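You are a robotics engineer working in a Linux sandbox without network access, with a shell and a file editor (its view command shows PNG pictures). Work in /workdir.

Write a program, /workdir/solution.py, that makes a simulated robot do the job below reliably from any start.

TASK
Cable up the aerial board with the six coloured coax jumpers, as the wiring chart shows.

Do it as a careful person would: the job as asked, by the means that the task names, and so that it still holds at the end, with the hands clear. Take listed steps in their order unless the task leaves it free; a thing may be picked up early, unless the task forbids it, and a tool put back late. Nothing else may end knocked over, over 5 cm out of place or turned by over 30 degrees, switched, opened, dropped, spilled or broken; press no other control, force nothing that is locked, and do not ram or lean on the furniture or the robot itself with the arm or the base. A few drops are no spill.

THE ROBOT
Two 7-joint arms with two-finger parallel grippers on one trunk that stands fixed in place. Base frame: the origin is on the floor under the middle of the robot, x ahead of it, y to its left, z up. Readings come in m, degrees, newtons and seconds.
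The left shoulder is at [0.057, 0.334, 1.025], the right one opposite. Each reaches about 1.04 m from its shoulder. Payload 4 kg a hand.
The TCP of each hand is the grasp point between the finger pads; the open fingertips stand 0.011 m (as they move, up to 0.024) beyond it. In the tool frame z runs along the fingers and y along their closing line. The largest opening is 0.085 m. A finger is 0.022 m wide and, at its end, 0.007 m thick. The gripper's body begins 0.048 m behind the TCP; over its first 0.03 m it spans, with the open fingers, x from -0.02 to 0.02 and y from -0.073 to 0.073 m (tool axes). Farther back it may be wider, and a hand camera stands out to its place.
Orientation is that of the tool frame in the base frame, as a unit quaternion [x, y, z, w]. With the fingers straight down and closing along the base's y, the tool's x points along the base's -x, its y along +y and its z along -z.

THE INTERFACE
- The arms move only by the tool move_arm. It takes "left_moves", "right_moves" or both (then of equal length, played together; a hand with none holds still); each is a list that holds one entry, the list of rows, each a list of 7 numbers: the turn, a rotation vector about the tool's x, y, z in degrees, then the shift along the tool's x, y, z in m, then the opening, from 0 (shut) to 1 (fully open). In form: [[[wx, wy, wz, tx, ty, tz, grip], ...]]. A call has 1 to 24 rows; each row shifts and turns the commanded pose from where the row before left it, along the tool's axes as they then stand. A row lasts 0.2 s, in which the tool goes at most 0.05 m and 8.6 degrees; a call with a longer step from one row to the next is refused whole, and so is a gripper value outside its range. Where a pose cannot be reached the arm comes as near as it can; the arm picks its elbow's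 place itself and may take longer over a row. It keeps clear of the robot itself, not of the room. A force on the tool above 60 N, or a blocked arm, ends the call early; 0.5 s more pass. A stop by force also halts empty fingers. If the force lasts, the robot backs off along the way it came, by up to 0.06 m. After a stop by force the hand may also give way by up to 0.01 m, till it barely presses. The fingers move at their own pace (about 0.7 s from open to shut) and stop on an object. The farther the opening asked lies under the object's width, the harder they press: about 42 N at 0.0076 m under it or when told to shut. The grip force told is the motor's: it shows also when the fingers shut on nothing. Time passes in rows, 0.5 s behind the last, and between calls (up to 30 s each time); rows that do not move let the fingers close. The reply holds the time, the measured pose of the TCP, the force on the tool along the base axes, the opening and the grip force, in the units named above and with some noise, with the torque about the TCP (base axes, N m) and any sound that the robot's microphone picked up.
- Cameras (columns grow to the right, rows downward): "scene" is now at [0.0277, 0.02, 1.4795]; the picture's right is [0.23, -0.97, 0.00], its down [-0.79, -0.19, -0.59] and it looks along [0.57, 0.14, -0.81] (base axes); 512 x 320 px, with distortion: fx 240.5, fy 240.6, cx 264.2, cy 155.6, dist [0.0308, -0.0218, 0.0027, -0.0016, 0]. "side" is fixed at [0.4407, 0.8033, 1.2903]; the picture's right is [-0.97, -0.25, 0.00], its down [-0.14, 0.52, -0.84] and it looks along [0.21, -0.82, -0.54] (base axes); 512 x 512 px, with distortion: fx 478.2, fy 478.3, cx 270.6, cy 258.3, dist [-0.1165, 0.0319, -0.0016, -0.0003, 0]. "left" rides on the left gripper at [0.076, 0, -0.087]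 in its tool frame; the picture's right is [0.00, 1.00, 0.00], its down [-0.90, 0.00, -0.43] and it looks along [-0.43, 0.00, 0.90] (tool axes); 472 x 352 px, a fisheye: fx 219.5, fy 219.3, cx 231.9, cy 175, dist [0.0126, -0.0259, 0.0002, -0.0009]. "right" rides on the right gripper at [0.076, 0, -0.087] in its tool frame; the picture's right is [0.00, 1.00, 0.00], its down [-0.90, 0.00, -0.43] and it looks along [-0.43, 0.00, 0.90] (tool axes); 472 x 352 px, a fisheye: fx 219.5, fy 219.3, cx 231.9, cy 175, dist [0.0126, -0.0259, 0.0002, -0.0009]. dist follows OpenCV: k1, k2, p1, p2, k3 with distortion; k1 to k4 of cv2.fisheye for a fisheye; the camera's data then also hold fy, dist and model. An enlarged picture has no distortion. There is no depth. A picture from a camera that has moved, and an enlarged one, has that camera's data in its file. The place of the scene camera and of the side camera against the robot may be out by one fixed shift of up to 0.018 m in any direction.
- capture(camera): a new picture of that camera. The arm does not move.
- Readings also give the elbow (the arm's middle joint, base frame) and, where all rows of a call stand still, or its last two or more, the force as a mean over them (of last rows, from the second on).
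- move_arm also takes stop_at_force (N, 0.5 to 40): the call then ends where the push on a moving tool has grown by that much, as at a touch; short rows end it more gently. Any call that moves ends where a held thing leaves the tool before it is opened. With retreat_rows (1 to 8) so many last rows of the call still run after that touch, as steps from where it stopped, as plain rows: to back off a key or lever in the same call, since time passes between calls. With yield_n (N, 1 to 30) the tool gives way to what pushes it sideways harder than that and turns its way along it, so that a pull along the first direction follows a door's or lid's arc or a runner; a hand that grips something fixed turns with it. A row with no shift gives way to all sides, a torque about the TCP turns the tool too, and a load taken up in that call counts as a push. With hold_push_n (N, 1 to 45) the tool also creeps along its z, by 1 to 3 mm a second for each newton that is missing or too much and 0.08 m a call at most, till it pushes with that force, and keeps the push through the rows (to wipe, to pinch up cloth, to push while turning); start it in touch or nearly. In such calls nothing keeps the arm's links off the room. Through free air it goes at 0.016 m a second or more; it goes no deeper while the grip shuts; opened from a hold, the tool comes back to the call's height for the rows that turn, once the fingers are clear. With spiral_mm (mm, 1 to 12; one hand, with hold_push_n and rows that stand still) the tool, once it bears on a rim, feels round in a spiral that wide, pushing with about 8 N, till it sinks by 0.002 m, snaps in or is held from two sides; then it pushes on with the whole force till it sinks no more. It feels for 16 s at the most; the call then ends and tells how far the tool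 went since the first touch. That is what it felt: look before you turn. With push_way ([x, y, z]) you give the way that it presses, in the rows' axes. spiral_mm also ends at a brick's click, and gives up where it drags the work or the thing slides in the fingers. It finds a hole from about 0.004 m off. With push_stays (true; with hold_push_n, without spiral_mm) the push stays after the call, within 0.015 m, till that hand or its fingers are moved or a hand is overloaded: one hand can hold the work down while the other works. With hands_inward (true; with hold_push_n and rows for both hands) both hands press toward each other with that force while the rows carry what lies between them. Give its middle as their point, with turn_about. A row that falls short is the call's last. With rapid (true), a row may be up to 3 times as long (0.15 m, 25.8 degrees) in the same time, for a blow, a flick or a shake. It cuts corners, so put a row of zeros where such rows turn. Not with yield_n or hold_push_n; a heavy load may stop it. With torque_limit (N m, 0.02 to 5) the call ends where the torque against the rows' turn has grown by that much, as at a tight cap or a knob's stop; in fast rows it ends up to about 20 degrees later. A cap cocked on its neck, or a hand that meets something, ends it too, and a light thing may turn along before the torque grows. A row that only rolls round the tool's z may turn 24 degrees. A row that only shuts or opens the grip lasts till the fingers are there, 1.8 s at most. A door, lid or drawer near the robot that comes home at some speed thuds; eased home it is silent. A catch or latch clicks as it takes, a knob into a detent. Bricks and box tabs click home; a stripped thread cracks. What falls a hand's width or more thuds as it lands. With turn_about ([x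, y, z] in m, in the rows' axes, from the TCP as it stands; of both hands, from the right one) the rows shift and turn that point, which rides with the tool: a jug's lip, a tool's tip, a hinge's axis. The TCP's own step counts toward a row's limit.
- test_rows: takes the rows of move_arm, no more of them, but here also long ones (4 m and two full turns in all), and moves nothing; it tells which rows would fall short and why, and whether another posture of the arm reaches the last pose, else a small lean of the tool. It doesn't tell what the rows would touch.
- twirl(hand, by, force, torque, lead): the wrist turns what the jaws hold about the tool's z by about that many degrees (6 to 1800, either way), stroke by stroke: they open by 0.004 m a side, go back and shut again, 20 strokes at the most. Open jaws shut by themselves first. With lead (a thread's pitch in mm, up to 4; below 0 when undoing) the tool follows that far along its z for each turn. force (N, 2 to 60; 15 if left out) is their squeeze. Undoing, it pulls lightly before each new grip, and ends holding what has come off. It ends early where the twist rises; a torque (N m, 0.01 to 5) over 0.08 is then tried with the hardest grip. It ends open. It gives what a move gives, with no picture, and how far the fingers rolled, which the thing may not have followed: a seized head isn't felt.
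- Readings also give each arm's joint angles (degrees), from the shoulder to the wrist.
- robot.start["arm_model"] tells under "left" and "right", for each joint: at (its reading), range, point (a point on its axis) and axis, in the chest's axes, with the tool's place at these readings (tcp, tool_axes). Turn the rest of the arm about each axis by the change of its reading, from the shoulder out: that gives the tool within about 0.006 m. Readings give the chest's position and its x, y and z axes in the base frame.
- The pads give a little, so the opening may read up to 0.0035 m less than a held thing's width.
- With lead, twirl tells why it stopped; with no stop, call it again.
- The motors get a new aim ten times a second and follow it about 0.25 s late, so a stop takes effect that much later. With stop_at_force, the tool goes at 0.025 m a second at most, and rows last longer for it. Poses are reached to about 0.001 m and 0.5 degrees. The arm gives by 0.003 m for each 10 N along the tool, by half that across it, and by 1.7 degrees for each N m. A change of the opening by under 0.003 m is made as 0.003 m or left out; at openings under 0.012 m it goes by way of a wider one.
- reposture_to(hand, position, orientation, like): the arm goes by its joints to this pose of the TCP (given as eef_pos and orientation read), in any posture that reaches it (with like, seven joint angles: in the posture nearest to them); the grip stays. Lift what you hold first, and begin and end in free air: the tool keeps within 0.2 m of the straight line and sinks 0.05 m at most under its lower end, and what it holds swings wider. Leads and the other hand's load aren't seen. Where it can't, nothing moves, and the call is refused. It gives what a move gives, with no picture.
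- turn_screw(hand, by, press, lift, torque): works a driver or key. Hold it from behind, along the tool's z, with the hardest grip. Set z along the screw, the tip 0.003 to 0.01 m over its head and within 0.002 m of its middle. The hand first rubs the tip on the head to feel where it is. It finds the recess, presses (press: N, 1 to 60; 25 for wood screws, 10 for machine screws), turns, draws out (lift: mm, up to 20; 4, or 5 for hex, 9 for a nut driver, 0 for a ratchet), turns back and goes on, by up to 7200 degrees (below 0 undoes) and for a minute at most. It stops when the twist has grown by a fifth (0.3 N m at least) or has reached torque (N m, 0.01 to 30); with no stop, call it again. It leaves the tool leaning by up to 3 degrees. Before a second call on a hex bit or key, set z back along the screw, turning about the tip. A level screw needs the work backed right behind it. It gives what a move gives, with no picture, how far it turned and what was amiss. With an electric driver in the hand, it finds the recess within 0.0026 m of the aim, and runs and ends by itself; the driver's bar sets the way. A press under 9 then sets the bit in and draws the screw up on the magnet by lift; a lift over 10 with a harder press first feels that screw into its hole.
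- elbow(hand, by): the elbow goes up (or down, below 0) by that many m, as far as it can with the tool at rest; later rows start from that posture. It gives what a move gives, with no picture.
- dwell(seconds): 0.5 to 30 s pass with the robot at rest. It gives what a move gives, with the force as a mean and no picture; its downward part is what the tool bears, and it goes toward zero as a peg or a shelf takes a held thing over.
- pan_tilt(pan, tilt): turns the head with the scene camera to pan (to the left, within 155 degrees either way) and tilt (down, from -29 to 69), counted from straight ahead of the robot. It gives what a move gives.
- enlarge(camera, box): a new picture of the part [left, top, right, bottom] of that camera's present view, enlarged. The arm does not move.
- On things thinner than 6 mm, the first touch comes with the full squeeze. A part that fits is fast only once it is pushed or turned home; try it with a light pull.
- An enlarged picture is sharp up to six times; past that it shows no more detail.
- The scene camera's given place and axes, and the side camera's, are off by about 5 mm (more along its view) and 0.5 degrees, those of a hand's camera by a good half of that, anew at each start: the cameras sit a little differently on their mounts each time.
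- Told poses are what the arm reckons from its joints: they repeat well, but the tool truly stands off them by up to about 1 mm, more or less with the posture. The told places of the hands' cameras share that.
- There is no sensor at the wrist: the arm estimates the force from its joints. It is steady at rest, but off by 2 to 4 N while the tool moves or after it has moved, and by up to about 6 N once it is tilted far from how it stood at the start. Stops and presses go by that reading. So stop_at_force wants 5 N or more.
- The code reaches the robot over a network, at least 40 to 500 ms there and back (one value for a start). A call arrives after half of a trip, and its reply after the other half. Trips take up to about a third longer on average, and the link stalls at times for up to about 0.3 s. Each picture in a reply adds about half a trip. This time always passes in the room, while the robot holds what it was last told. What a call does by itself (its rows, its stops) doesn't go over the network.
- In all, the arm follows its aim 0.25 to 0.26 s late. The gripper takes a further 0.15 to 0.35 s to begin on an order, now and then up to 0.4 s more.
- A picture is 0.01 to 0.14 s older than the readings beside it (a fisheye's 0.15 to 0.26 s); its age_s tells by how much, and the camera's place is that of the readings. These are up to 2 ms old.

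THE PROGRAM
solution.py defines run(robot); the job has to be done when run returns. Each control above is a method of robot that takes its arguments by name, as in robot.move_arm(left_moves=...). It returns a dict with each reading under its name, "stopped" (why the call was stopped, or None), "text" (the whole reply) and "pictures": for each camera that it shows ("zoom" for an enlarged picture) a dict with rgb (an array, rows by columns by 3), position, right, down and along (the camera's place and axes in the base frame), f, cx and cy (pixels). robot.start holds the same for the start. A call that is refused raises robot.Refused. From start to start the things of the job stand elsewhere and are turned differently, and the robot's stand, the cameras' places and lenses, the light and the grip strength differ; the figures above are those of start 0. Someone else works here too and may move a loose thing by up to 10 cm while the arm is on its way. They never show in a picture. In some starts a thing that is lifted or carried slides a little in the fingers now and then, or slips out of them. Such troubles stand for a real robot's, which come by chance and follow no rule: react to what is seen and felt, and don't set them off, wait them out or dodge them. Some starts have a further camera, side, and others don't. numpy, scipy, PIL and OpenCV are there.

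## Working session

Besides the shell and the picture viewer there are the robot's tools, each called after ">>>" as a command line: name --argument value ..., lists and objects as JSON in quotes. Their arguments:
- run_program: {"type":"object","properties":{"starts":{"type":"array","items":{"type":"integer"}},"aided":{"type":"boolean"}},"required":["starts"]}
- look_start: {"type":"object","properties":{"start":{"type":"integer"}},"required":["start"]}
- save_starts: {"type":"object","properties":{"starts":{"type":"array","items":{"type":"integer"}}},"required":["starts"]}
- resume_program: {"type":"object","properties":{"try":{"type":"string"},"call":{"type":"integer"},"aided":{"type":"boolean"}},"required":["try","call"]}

Start 0 reads:
clock: 0.0
left_eef_pos: [0.458, 0.2916, 1.0886]
left_orientation: [0.001, 1.0, 0.0, 0.0]
left_force: [0.0, 0.0, 0.0]
left_wrist_torque: [0.0, 0.0, 0.0]
left_finger_gap: 0.0852
left_gripper_force: 0.1
left_joint angles: [-33.4, 19.4, -54.8, 83.6, 15.8, 85.1, 158.9]
left_elbow: [0.168, 0.411, 1.423]
right_eef_pos: [0.4477, -0.603, 1.0726]
right_orientation: [0.0, 1.0, 0.0, 0.0]
right_force: [0.0, 0.0, 0.0]
right_wrist_torque: [0.0, 0.0, 0.0]
right_finger_gap: 0.0852
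right_gripper_force: 0.0
right_joint angles: [-20.6, 23.1, 23.3, 73.8, -9.0, 84.9, -137.0]
right_elbow: [0.2139, -0.394, 1.4109]
chest position: [-0.0001, 0.0001, 1.0249]
chest axes: [[1.0, -0.0004, 0.0], [0.0004, 1.0, 0.0], [0.0, 0.0, 1.0]]
head pan, tilt: [13.4, 53.8]
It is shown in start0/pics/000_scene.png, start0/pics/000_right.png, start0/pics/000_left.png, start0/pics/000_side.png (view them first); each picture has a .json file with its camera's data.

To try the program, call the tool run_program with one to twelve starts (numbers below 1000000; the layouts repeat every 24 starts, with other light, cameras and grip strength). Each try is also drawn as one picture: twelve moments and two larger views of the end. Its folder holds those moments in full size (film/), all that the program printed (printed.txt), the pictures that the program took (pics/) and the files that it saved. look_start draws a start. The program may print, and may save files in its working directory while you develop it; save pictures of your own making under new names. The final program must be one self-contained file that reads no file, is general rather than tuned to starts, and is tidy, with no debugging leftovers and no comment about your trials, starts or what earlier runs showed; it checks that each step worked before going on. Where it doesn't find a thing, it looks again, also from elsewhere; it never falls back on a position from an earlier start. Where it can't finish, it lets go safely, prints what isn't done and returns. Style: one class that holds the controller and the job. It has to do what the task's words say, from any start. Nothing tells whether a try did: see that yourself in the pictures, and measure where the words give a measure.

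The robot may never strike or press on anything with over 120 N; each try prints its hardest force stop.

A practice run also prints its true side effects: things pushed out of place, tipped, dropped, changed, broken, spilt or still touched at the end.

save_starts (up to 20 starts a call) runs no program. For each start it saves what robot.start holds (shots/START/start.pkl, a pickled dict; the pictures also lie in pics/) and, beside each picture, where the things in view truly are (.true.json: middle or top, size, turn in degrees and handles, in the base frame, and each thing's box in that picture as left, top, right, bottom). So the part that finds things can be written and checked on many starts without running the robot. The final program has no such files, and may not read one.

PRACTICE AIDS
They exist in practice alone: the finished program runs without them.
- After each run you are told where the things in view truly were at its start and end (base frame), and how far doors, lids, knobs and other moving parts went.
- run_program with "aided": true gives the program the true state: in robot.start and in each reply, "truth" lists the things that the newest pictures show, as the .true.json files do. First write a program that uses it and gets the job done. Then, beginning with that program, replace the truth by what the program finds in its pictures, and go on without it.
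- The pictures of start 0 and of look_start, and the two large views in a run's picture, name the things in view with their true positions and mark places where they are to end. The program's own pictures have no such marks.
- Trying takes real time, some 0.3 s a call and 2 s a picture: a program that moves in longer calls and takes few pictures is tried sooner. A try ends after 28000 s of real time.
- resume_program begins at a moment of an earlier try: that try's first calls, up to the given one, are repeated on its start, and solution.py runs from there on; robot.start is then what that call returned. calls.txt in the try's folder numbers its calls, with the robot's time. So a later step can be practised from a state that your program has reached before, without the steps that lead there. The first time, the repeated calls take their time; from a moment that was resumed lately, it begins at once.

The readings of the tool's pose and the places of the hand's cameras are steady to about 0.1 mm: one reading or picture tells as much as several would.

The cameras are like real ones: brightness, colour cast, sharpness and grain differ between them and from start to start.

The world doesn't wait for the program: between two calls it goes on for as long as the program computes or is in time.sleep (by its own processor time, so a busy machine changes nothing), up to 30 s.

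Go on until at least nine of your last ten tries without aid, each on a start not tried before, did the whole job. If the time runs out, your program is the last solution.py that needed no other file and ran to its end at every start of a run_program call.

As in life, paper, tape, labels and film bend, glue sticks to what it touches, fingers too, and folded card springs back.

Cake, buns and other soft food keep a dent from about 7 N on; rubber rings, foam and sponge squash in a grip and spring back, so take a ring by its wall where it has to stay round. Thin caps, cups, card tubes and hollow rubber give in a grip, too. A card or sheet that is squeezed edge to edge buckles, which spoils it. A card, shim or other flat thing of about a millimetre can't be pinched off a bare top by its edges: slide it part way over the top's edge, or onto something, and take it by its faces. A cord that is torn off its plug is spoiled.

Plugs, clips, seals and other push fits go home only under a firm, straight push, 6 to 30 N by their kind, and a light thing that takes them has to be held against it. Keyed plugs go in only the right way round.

```bash
cd /workdir; ls -laR . | head -50; cat start0/pics/*.json; nproc; free -g; python3 -V
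```

```text
.:
total 16
drwxr-xr-x  4 agent agent 4096 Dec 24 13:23 .
drwxr-xr-x 22 root  root  4096 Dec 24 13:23 ..
drwxr-xr-x  2 agent agent 4096 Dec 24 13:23 pics
drwxr-xr-x  3 agent agent 4096 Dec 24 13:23 start0

./pics:
total 8
drwxr-xr-x 2 agent agent 4096 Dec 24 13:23 .
drwxr-xr-x 4 agent agent 4096 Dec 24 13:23 ..

./start0:
total 12
drwxr-xr-x 3 agent agent 4096 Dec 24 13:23 .
drwxr-xr-x 4 agent agent 4096 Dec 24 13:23 ..
drwxr-xr-x 2 agent agent 4096 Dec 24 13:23 pics

./start0/pics:
total 1268
drwxr-xr-x 2 agent agent   4096 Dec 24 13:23 .
drwxr-xr-x 3 agent agent   4096 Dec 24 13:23 ..
-rw-r--r-- 1 agent agent    273 Jan  1  1970 000_left.json
-rw-r--r-- 1 agent agent 281043 Jan  1  1970 000_left.png
-rw-r--r-- 1 agent agent    270 Jan  1  1970 000_right.json
-rw-r--r-- 1 agent agent 284675 Jan  1  1970 000_right.png
-rw-r--r-- 1 agent agent    275 Jan  1  1970 000_scene.json
-rw-r--r-- 1 agent agent 268322 Jan  1  1970 000_scene.png
-rw-r--r-- 1 agent agent    279 Jan  1  1970 000_side.json
-rw-r--r-- 1 agent agent 433670 Jan  1  1970 000_side.png
{"position": [0.3826, 0.291, 1.1763], "right": [0.0032, 1.0, -0.0006], "down": [0.9032, -0.0027, 0.4293], "along": [0.4293, -0.0019, -0.9032], "f": 219.5, "cx": 231.9, "cy": 175.0, "fy": 219.3, "dist": [0.0126, -0.0259, 0.0002, -0.0009], "model": "fisheye", "age_s": 0.237}{"position": [0.371, -0.6042, 1.1596], "right": [0.0015, 1.0, -0.0005], "down": [0.903, -0.001, 0.4296], "along": [0.4296, -0.0011, -0.903], "f": 219.5, "cx": 231.9, "cy": 175.0, "fy": 219.3, "dist": [0.0126, -0.0259, 0.0002, -0.0009], "model": "fisheye", "age_s": 0.24}{"position": [0.0277, 0.02, 1.4795], "right": [0.2315, -0.9728, 0.0], "down": [-0.7851, -0.1868, -0.5905], "along": [0.5744, 0.1367, -0.8071], "f": 240.5, "cx": 264.2, "cy": 155.6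, "fy": 240.6, "dist": [0.0308, -0.0218, 0.0027, -0.0016, 0], "model": "radial", "age_s": 0.043}{"position": [0.4407, 0.8033, 1.2903], "right": [-0.9671, -0.2545, 0.0], "down": [-0.1363, 0.5179, -0.8445], "along": [0.2149, -0.8167, -0.5356], "f": 478.2, "cx": 270.6, "cy": 258.3, "fy": 478.3, "dist": [-0.1165, 0.0319, -0.0016, -0.0003, 0], "model": "radial", "age_s": 0.046}2
               total        used        free      shared  buff/cache   available
Mem:               3           0           3           0           0           3
Swap:              0           0           0
Python 3.13.15
```

View /workdir/start0/pics/000_scene.png

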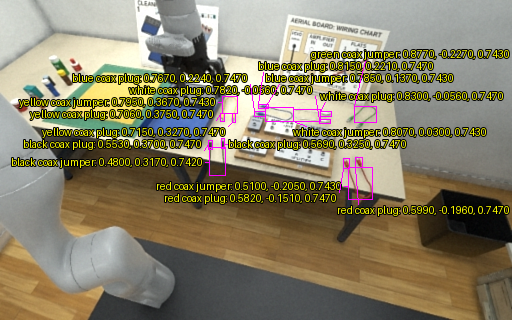

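View /workdir/start0/pics/000_right.png

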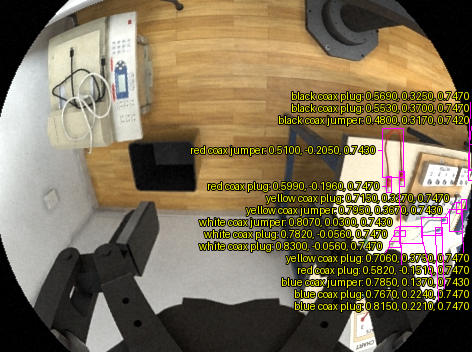

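View /workdir/start0/pics/000_left.png

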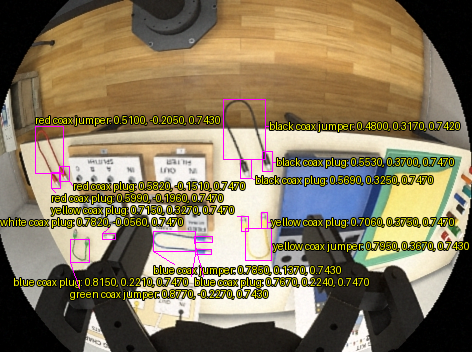

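View /workdir/start0/pics/000_side.png

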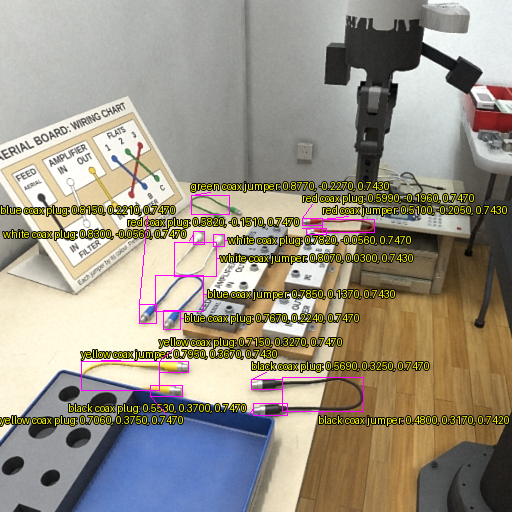

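>>> save_starts --starts '[0,1,2,3,4,5,6,7,8,9,10,11]'

```text
shots/0: start.pkl, pics/000_scene.true.json, pics/000_right.true.json, pics/000_left.true.json, pics/000_side.true.json
shots/1: start.pkl, pics/000_scene.true.json, pics/000_right.true.json, pics/000_left.true.json, pics/000_side.true.json
shots/2: start.pkl, pics/000_scene.true.json, pics/000_right.true.json, pics/000_left.true.json, pics/000_side.true.json
shots/3: start.pkl, pics/000_scene.true.json, pics/000_right.true.json, pics/000_left.true.json, pics/000_side.true.json
shots/4: start.pkl, pics/000_scene.true.json, pics/000_right.true.json, pics/000_left.true.json, pics/000_side.true.json
shots/5: start.pkl, pics/000_scene.true.json, pics/000_right.true.json, pics/000_left.true.json, pics/000_side.true.json
shots/6: start.pkl, pics/000_scene.true.json, pics/000_right.true.json, pics/000_left.true.json, pics/000_side.true.json
shots/7: start.pkl, pics/000_scene.true.json, pics/000_right.true.json, pics/000_left.true.json, pics/000_side.true.json
shots/8: start.pkl, pics/000_scene.true.json, pics/000_right.true.json, pics/000_left.true.json, pics/000_side.true.json
shots/9: start.pkl, pics/000_scene.true.json, pics/000_right.true.json, pics/000_left.true.json, pics/000_side.true.json
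shots/10: start.pkl, pics/000_scene.true.json, pics/000_right.true.json, pics/000_left.true.json, pics/000_side.true.json
shots/11: start.pkl, pics/000_scene.true.json, pics/000_right.true.json, pics/000_left.true.json, pics/000_side.true.json
```

>>> look_start --start 1

```text
clock: 0.0
left_eef_pos: [0.5069, 0.1934, 1.0282]
left_orientation: [0.002, 1.0, 0.001, 0.001]
left_force: [0.0, 0.0, 0.0]
left_wrist_torque: [0.0, 0.0, 0.0]
left_finger_gap: 0.0853
left_gripper_force: 0.1
left_joint angles: [-8.0, 27.7, -40.0, 80.2, 17.9, 78.4, 147.8]
left_elbow: [0.25, 0.3629, 1.3989]
right_eef_pos: [0.5102, -0.1862, 1.0196]
right_orientation: [0.002, 1.0, 0.003, -0.001]
right_force: [0.0, 0.0, 0.0]
right_wrist_torque: [0.0, 0.0, 0.0]
right_finger_gap: 0.0853
right_gripper_force: 0.0
right_joint angles: [-10.5, 30.7, -46.5, 80.1, 21.9, 78.5, 143.5]
right_elbow: [0.266, -0.3761, 1.389]
chest position: [0.0, -0.0, 1.0247]
chest axes: [[1.0, -0.0004, 0.0], [0.0004, 1.0, 0.0], [0.0, 0.0, 1.0]]
head pan, tilt: [-2.5, 50.4]
pictures: runs/002_start1/pics/000_scene.png, runs/002_start1/pics/000_right.png, runs/002_start1/pics/000_left.png, runs/002_start1/pics/000_side.png
```

```bash
cd /workdir; ls shots/0 shots/0/pics; cat shots/0/pics/000_scene.true.json; python3 -c "
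import pickle
s=pickle.load(open('shots/0/start.pkl','rb'))
for k,v in s.items():
    if k=='pictures':
        for c,p in v.items(): print(c,{a:(b.shape if a=='rgb' else b) for a,b in p.items()})
    else: print(repr(k),v)
"
```

```text
shots/0:
pics
start.pkl

shots/0/pics:
000_left.json
000_left.png
000_left.true.json
000_right.json
000_right.png
000_right.true.json
000_scene.json
000_scene.png
000_scene.true.json
000_side.json
000_side.png
000_side.true.json
{"time_s": 0.0, "things": [{"name": "black coax jumper", "centre": [0.48, 0.317, 0.742], "corners": [[0.446, 0.285, 0.74], [0.549, 0.317, 0.747], [0.532, 0.362, 0.747], [0.431, 0.321, 0.739]], "top_z": 0.747, "box": [209, 147, 225, 175]}, {"name": "black coax plug", "centre": [0.553, 0.37, 0.747], "size": [0.014, 0.014, 0.044], "yaw": -70.0, "tilt": 90, "foot_top_z": [0.74, 0.754], "box": [208, 140, 212, 149]}, {"name": "black coax plug", "centre": [0.569, 0.325, 0.747], "size": [0.014, 0.014, 0.044], "yaw": -70.0, "tilt": 90, "foot_top_z": [0.74, 0.754], "box": [221, 138, 224, 148]}, {"name": "white coax jumper", "centre": [0.807, 0.03, 0.743], "corners": [[0.782, -0.034, 0.747], [0.83, -0.034, 0.747], [0.827, 0.075, 0.742], [0.789, 0.074, 0.742]], "top_z": 0.747, "box": [293, 109, 320, 121]}, {"name": "white coax plug", "centre": [0.83, -0.056, 0.747], "size": [0.014, 0.014, 0.044], "yaw": -155.0, "tilt": 90, "foot_top_z": [0.74, 0.754], "box": [320, 111, 331, 116]}, {"name": "white coax plug", "centre": [0.782, -0.056, 0.747], "size": [0.014, 0.014, 0.044], "yaw": -3.0, "tilt": 90, "foot_top_z": [0.74, 0.754], "box": [319, 119, 330, 123]}, {"name": "yellow coax jumper", "centre": [0.795, 0.367, 0.743], "corners": [[0.737, 0.331, 0.747], [0.843, 0.362, 0.742], [0.836, 0.396, 0.742], [0.728, 0.379, 0.747]], "top_z":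 0.747, "box": [222, 96, 237, 113]}, {"name": "yellow coax plug", "centre": [0.715, 0.327, 0.747], "size": [0.014, 0.014, 0.044], "yaw": -81.0, "tilt": 90, "foot_top_z": [0.74, 0.754], "box": [232, 113, 235, 122]}, {"name": "yellow coax plug", "centre": [0.706, 0.375, 0.747], "size": [0.014, 0.014, 0.044], "yaw": -81.0, "tilt": 90, "foot_top_z": [0.74, 0.754], "box": [220, 113, 224, 121]}, {"name": "red coax jumper", "centre": [0.51, -0.205, 0.743], "corners": [[0.472, -0.236, 0.742], [0.579, -0.204, 0.747], [0.561, -0.159, 0.747], [0.457, -0.207, 0.742]], "top_z": 0.747, "box": [348, 167, 372, 199]}, {"name": "red coax plug", "centre": [0.582, -0.151, 0.747], "size": [0.014, 0.014, 0.044], "yaw": -68.0, "tilt": 90, "foot_top_z": [0.74, 0.754], "box": [343, 158, 349, 168]}, {"name": "red coax plug", "centre": [0.599, -0.196, 0.747], "size": [0.014, 0.014, 0.044], "yaw": -68.0, "tilt": 90, "foot_top_z": [0.74, 0.754], "box": [355, 157, 362, 167]}, {"name": "blue coax jumper", "centre": [0.785, 0.137, 0.743], "corners": [[0.802, 0.09, 0.742], [0.813, 0.199, 0.747], [0.765, 0.202, 0.747], [0.76, 0.098, 0.742]], "top_z": 0.747, "box": [265, 107, 293, 121]}, {"name": "blue coax plug", "centre": [0.767, 0.224, 0.747], "size": [0.014, 0.014, 0.044], "yaw": 1.0, "tilt": 90, "foot_top_z": [0.74, 0.754], "box": [254, 111, 265, 116]}, {"name": "blue coax plug", "centre": [0.815, 0.221, 0.747], "size": [0.014, 0.014, 0.044], "yaw": -2.0, "tilt": 90, "foot_top_z": [0.74, 0.754], "box": [258, 104, 268, 108]}, {"name": "green coax jumper", "centre": [0.877, -0.227, 0.743], "corners": [[0.904, -0.269, 0.742], [0.925, -0.24, 0.742], [0.837, -0.172, 0.747], [0.811, -0.212, 0.747]], "top_z": 0.747, "box": [354, 106, 376, 122]}]}'stopped' None
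'text' clock: 0.0
left_eef_pos: [0.458, 0.2916, 1.0886]
left_orientation: [0.001, 1.0, 0.0, 0.0]
left_force: [0.0, 0.0, 0.0]
left_wrist_torque: [0.0, 0.0, 0.0]
left_finger_gap: 0.0852
left_gripper_force: 0.1
left_joint angles: [-33.4, 19.4, -54.8, 83.6, 15.8, 85.1, 158.9]
left_elbow: [0.168, 0.411, 1.423]
right_eef_pos: [0.4477, -0.603, 1.0726]
right_orientation: [0.0, 1.0, 0.0, 0.0]
right_force: [0.0, 0.0, 0.0]
right_wrist_torque: [0.0, 0.0, 0.0]
right_finger_gap: 0.0852
right_gripper_force: 0.0
right_joint angles: [-20.6, 23.1, 23.3, 73.8, -9.0, 84.9, -137.0]
right_elbow: [0.2139, -0.394, 1.4109]
chest position: [-0.0001, 0.0001, 1.0249]
chest axes: [[1.0, -0.0004, 0.0], [0.0004, 1.0, 0.0], [0.0, 0.0, 1.0]]
head pan, tilt: [13.4, 53.8]
'clock' 0.0
'left_eef_pos' [0.458, 0.2916, 1.0886]
'left_orientation' [0.001, 1.0, 0.0, 0.0]
'left_force' [0.0, 0.0, 0.0]
'left_wrist_torque' [0.0, 0.0, 0.0]
'left_finger_gap' 0.0852
'left_gripper_force' 0.1
'left_joint angles' [-33.4, 19.4, -54.8, 83.6, 15.8, 85.1, 158.9]
'left_elbow' [0.168, 0.411, 1.423]
'right_eef_pos' [0.4477, -0.603, 1.0726]
'right_orientation' [0.0, 1.0, 0.0, 0.0]
'right_force' [0.0, 0.0, 0.0]
'right_wrist_torque' [0.0, 0.0, 0.0]
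'right_finger_gap' 0.0852
'right_gripper_force' 0.0
'right_joint angles' [-20.6, 23.1, 23.3, 73.8, -9.0, 84.9, -137.0]
'right_elbow' [0.2139, -0.394, 1.4109]
'chest position' [-0.0001, 0.0001, 1.0249]
'chest axes' [[1.0, -0.0004, 0.0], [0.0004, 1.0, 0.0], [0.0, 0.0, 1.0]]
'head pan, tilt' [13.4, 53.8]
scene {'position': array([0.0277, 0.02  , 1.4795]), 'right': array([ 0.2315, -0.9728,  0.    ]), 'down': array([-0.7851, -0.1868, -0.5905]), 'along': array([ 0.5744,  0.1367, -0.8071]), 'f': 240.5, 'cx': 264.2, 'cy': 155.6, 'fy': 240.6, 'dist': array([ 0.0308, -0.0218,  0.0027, -0.0016,  0.    ]), 'model': 'radial', 'age_s': 0.043, 'rgb': (320, 512, 3)}
right {'position': array([ 0.371 , -0.6042,  1.1596]), 'right': array([ 1.5e-03,  1.0e+00, -5.0e-04]), 'down': array([ 0.903 , -0.001 ,  0.4296]), 'along': array([ 0.4296, -0.0011, -0.903 ]), 'f': 219.5, 'cx': 231.9, 'cy': 175.0, 'fy': 219.3, 'dist': array([ 0.0126, -0.0259,  0.0002, -0.0009]), 'model': 'fisheye', 'age_s': 0.24, 'rgb': (352, 472, 3)}
left {'position': array([0.3826, 0.291 , 1.1763]), 'right': array([ 3.2e-03,  1.0e+00, -6.0e-04]), 'down': array([ 0.9032, -0.0027,  0.4293]), 'along': array([ 0.4293, -0.0019, -0.9032]), 'f': 219.5, 'cx': 231.9, 'cy': 175.0, 'fy': 219.3, 'dist': array([ 0.0126, -0.0259,  0.0002, -0.0009]), 'model': 'fisheye', 'age_s': 0.237, 'rgb': (352, 472, 3)}
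side {'position': array([0.4407, 0.8033, 1.2903]), 'right': array([-0.9671, -0.2545,  0.    ]), 'down': array([-0.1363,  0.5179, -0.8445]), 'along': array([ 0.2149, -0.8167, -0.5356]), 'f': 478.2, 'cx': 270.6, 'cy': 258.3, 'fy': 478.3, 'dist': array([-0.1165,  0.0319, -0.0016, -0.0003,  0.    ]), 'model': 'radial', 'age_s': 0.046, 'rgb': (512, 512, 3)}
'arm_model' {'left': {'at': [-33.43, 19.41, -54.82, 83.61, 15.8, 85.13, 158.92], 'range': [[-175.0, 175.0], [-126.0, 126.0], [-175.0, 175.0], [2.0, 145.0], [-175.0, 175.0], [-117.0, 117.0], [-175.0, 175.0]], 'point': [[0.06, 0.33, -0.1284], [0.057, 0.3345, 0.0], [0.1119, 0.3783, 0.1984], [0.1681, 0.4111, 0.3986], [0.3597, 0.3303, 0.3825], [0.4581, 0.292, 0.3735], [0.4579, 0.2918, 0.2061]], 'axis': [[0.0, 0.0, -1.0], [-0.551, 0.8345, 0.0], [0.2773, 0.1831, 0.9432], [0.3258, 0.9056, -0.2716], [0.9291, -0.3599, -0.0853], [0.3612, 0.9325, -0.0004], [-0.0004, -0.0002, -1.0]], 'slides': [False, False, False, False, False, False, False], 'tcp': [0.4579, 0.2918, 0.064], 'tool_axes': [[-1.0, 0.0015, 0.0004], [0.0015, 1.0, -0.0002], [-0.0004, -0.0002, -1.0]]}, 'right': {'at': [-20.57, 23.08, 23.33, 73.76, -8.96, 84.94, -136.99], 'range': [[-175.0, 175.0], [-126.0, 126.0], [-175.0, 175.0], [2.0, 145.0], [-175.0, 175.0], [-117.0, 117.0], [-175.0, 175.0]], 'point': [[0.06, -0.33, -0.1284], [0.0581, -0.335, 0.0], [0.1331, -0.37, 0.1935], [0.2146, -0.3943, 0.3861], [0.3706, -0.5312, 0.3667], [0.4479, -0.6031, 0.3573], [0.448, -0.603, 0.1899]], 'axis': [[0.0, 0.0, 1.0], [0.3513, 0.9363, 0.0], [-0.3671, 0.1377, -0.9199], [0.6637, 0.7317, -0.1553], [-0.7284, 0.6794, 0.0883], [0.6821, 0.7313, -0.0002], [0.0002, 0.0, 1.0]], 'slides': [False, False, False, False, False, False, False], 'tcp': [0.4479, -0.603, 0.0478], 'tool_axes': [[-1.0, 0.0,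 0.0002], [0.0, 1.0, 0.0], [-0.0002, 0.0, -1.0]]}}
```

>>> save_starts --starts '[12,13,14,15,16,17,18,19,20,21,22,23]'

```text
shots/12: start.pkl, pics/000_scene.true.json, pics/000_right.true.json, pics/000_left.true.json, pics/000_side.true.json
shots/13: start.pkl, pics/000_scene.true.json, pics/000_right.true.json, pics/000_left.true.json, pics/000_side.true.json
shots/14: start.pkl, pics/000_scene.true.json, pics/000_right.true.json, pics/000_left.true.json, pics/000_side.true.json
shots/15: start.pkl, pics/000_scene.true.json, pics/000_right.true.json, pics/000_left.true.json, pics/000_side.true.json
shots/16: start.pkl, pics/000_scene.true.json, pics/000_right.true.json, pics/000_left.true.json, pics/000_side.true.json
shots/17: start.pkl, pics/000_scene.true.json, pics/000_right.true.json, pics/000_left.true.json, pics/000_side.true.json
shots/18: start.pkl, pics/000_scene.true.json, pics/000_right.true.json, pics/000_left.true.json, pics/000_side.true.json
shots/19: start.pkl, pics/000_scene.true.json, pics/000_right.true.json, pics/000_left.true.json, pics/000_side.true.json
shots/20: start.pkl, pics/000_scene.true.json, pics/000_right.true.json, pics/000_left.true.json, pics/000_side.true.json
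shots/21: start.pkl, pics/000_scene.true.json, pics/000_right.true.json, pics/000_left.true.json, pics/000_side.true.json
shots/22: start.pkl, pics/000_scene.true.json, pics/000_right.true.json, pics/000_left.true.json, pics/000_side.true.json
shots/23: start.pkl, pics/000_scene.true.json, pics/000_right.true.json, pics/000_left.true.json, pics/000_side.true.json
```

```bash
cd /workdir; mkdir -p v; python3 -c "
import pickle, numpy as np, cv2
for g in range(2):
    ims=[]
    for i in range(g*12,g*12+12):
        s=pickle.load(open(f'shots/{i}/start.pkl','rb'))
        im=s['pictures']['scene']['rgb'][:,:,::-1].copy()
        im=cv2.resize(im,(512,320))
        cv2.putText(im,str(i),(5,25),0,0.8,(0,0,255),2)
        ims.append(im)
        print(i,list(s['pictures']),s['left_eef_pos'],s['right_eef_pos'],s['head pan, tilt'],s['chest position'],s['pictures']['scene']['rgb'].shape,s['pictures']['scene']['f'],s['pictures']['left']['f'],s['pictures']['left']['rgb'].shape)
    cv2.imwrite(f'v/scenes{g}.png',np.vstack([np.hstack(ims[r*3:r*3+3]) for r in range(4)]))
s=pickle.load(open('shots/0/start.pkl','rb'))
cv2.imwrite('v/side0.png',cv2.resize(s['pictures']['side']['rgb'][:,:,::-1],None,fx=2.5,fy=2.5,interpolation=cv2.INTER_CUBIC))
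"
```

```text
0 ['scene', 'right', 'left', 'side'] [0.458, 0.2916, 1.0886] [0.4477, -0.603, 1.0726] [13.4, 53.8] [-0.0001, 0.0001, 1.0249] (320, 512, 3) 240.5 219.5 (352, 472, 3)
1 ['scene', 'right', 'left', 'side'] [0.5069, 0.1934, 1.0282] [0.5102, -0.1862, 1.0196] [-2.5, 50.4] [0.0, -0.0, 1.0247] (320, 512, 3) 210.1 219.5 (352, 472, 3)
2 ['scene', 'right', 'left', 'side'] [0.4196, 0.1872, 1.0735] [0.4276, -0.1693, 1.0891] [11.1, 47.1] [0.0, -0.0, 1.025] (320, 512, 3) 210.7 219.5 (352, 472, 3)
3 ['scene', 'right', 'left', 'side'] [0.5144, 0.1759, 1.0025] [0.4848, -0.246, 1.0538] [-8.9, 54.1] [-0.0, -0.0, 1.0248] (320, 512, 3) 261.4 219.5 (352, 472, 3)
4 ['scene', 'right', 'left', 'side'] [0.5019, 0.2083, 1.0331] [0.4414, -0.1286, 1.0492] [-1.4, 48.5] [0.0, 0.0, 1.0249] (320, 512, 3) 214.3 219.5 (352, 472, 3)
5 ['scene', 'right', 'left', 'side'] [0.4745, 0.2644, 1.0353] [0.5328, -0.1049, 1.0252] [-0.1, 50.1] [-0.0002, -0.0, 1.0247] (320, 512, 3) 215.7 219.5 (352, 472, 3)
6 ['scene', 'right', 'left', 'side'] [0.5091, 0.19, 1.0058] [0.4352, -0.1484, 1.0727] [-4.3, 51.2] [0.0001, -0.0001, 1.0249] (320, 512, 3) 217.2 219.5 (352, 472, 3)
7 ['scene', 'right', 'left', 'side'] [0.4665, 0.2789, 1.0937] [0.5293, -0.1223, 1.0177] [7.0, 52.2] [0.0002, 0.0001, 1.025] (320, 512, 3) 259.8 219.5 (352, 472, 3)
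8 ['scene', 'right', 'left', 'side'] [0.5427, 0.3139, 0.9923] [0.3282, -0.5535, 1.0724] [-1.2, 36.8] [-0.0, -0.0001, 1.025] (320, 512, 3) 214.9 219.5 (352, 472, 3)
9 ['scene', 'right', 'left', 'side'] [0.5333, 0.3073, 1.0104] [0.4939, -0.2271, 1.0554] [0.7, 49.9] [-0.0002, 0.0001, 1.0249] (320, 512, 3) 217.6 219.5 (352, 472, 3)
10 ['scene', 'right', 'left', 'side'] [0.5071, 0.3687, 1.0349] [0.4347, -0.1489, 1.0715] [16.4, 47.9] [0.0001, 0.0001, 1.0247] (320, 512, 3) 223.7 219.5 (352, 472, 3)
11 ['scene', 'right', 'left', 'side'] [0.4848, 0.2449, 1.0578] [0.5142, -0.1761, 1.014] [-0.6, 49.1] [-0.0001, 0.0001, 1.025] (320, 512, 3) 224.3 219.5 (352, 472, 3)
12 ['scene', 'right', 'left', 'side'] [0.4865, 0.2424, 1.0545] [0.4966, -0.2208, 1.0165] [-1.2, 51.1] [0.0, 0.0001, 1.0247] (320, 512, 3) 228.0 219.5 (352, 472, 3)
13 ['scene', 'right', 'left', 'side'] [0.4337, 0.1544, 1.086] [0.4967, -0.221, 1.0477] [-3.1, 50.2] [-0.0, -0.0, 1.0248] (320, 512, 3) 258.0 219.5 (352, 472, 3)
14 ['scene', 'right', 'left', 'side'] [0.4913, 0.2338, 1.0383] [0.4823, -0.2501, 1.0743] [7.1, 47.4] [0.0, -0.0, 1.0248] (320, 512, 3) 225.7 219.5 (352, 472, 3)
15 ['scene', 'right', 'left', 'side'] [0.4709, 0.2715, 1.0088] [0.4288, -0.166, 1.0784] [3.5, 49.9] [0.0002, -0.0001, 1.0248] (320, 512, 3) 225.3 219.5 (352, 472, 3)
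16 ['scene', 'right', 'left', 'side'] [0.4665, 0.2787, 1.0753] [0.5235, -0.1437, 1.0177] [-5.5, 50.8] [0.0002, 0.0001, 1.0249] (320, 512, 3) 254.3 219.5 (352, 472, 3)
17 ['scene', 'right', 'left', 'side'] [0.4814, 0.252, 1.0542] [0.4338, -0.1524, 1.0732] [5.9, 51.0] [-0.0001, -0.0002, 1.0249] (320, 512, 3) 219.0 219.5 (352, 472, 3)
18 ['scene', 'right', 'left', 'side'] [0.4984, 0.2148, 1.0177] [0.52, -0.1574, 1.0373] [3.3, 48.8] [0.0001, -0.0, 1.0247] (320, 512, 3) 212.6 219.5 (352, 472, 3)
19 ['scene', 'right', 'left', 'side'] [0.5034, 0.2037, 1.005] [0.5217, -0.1497, 1.0338] [-2.4, 49.6] [-0.0, 0.0001, 1.0247] (320, 512, 3) 253.5 219.5 (352, 472, 3)
20 ['scene', 'right', 'left', 'side'] [0.435, 0.1499, 1.0682] [0.4885, -0.2382, 1.0131] [-4.4, 51.1] [0.0, 0.0001, 1.0248] (320, 512, 3) 217.6 219.5 (352, 472, 3)
21 ['scene', 'right', 'left', 'side'] [0.4971, 0.3594, 1.0585] [0.4539, -0.0757, 1.0976] [11.1, 52.1] [-0.0, -0.0003, 1.0249] (320, 512, 3) 223.2 219.5 (352, 472, 3)
22 ['scene', 'right', 'left', 'side'] [0.4729, 0.2677, 1.0422] [0.4549, -0.0709, 1.0636] [5.0, 47.7] [0.0001, 0.0, 1.0249] (320, 512, 3) 251.5 219.5 (352, 472, 3)
23 ['scene', 'right', 'left', 'side'] [0.537, 0.2634, 0.994] [0.4985, -0.2154, 1.0449] [3.1, 50.2] [-0.0001, -0.0001, 1.0248] (320, 512, 3) 267.4 219.5 (352, 472, 3)
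```

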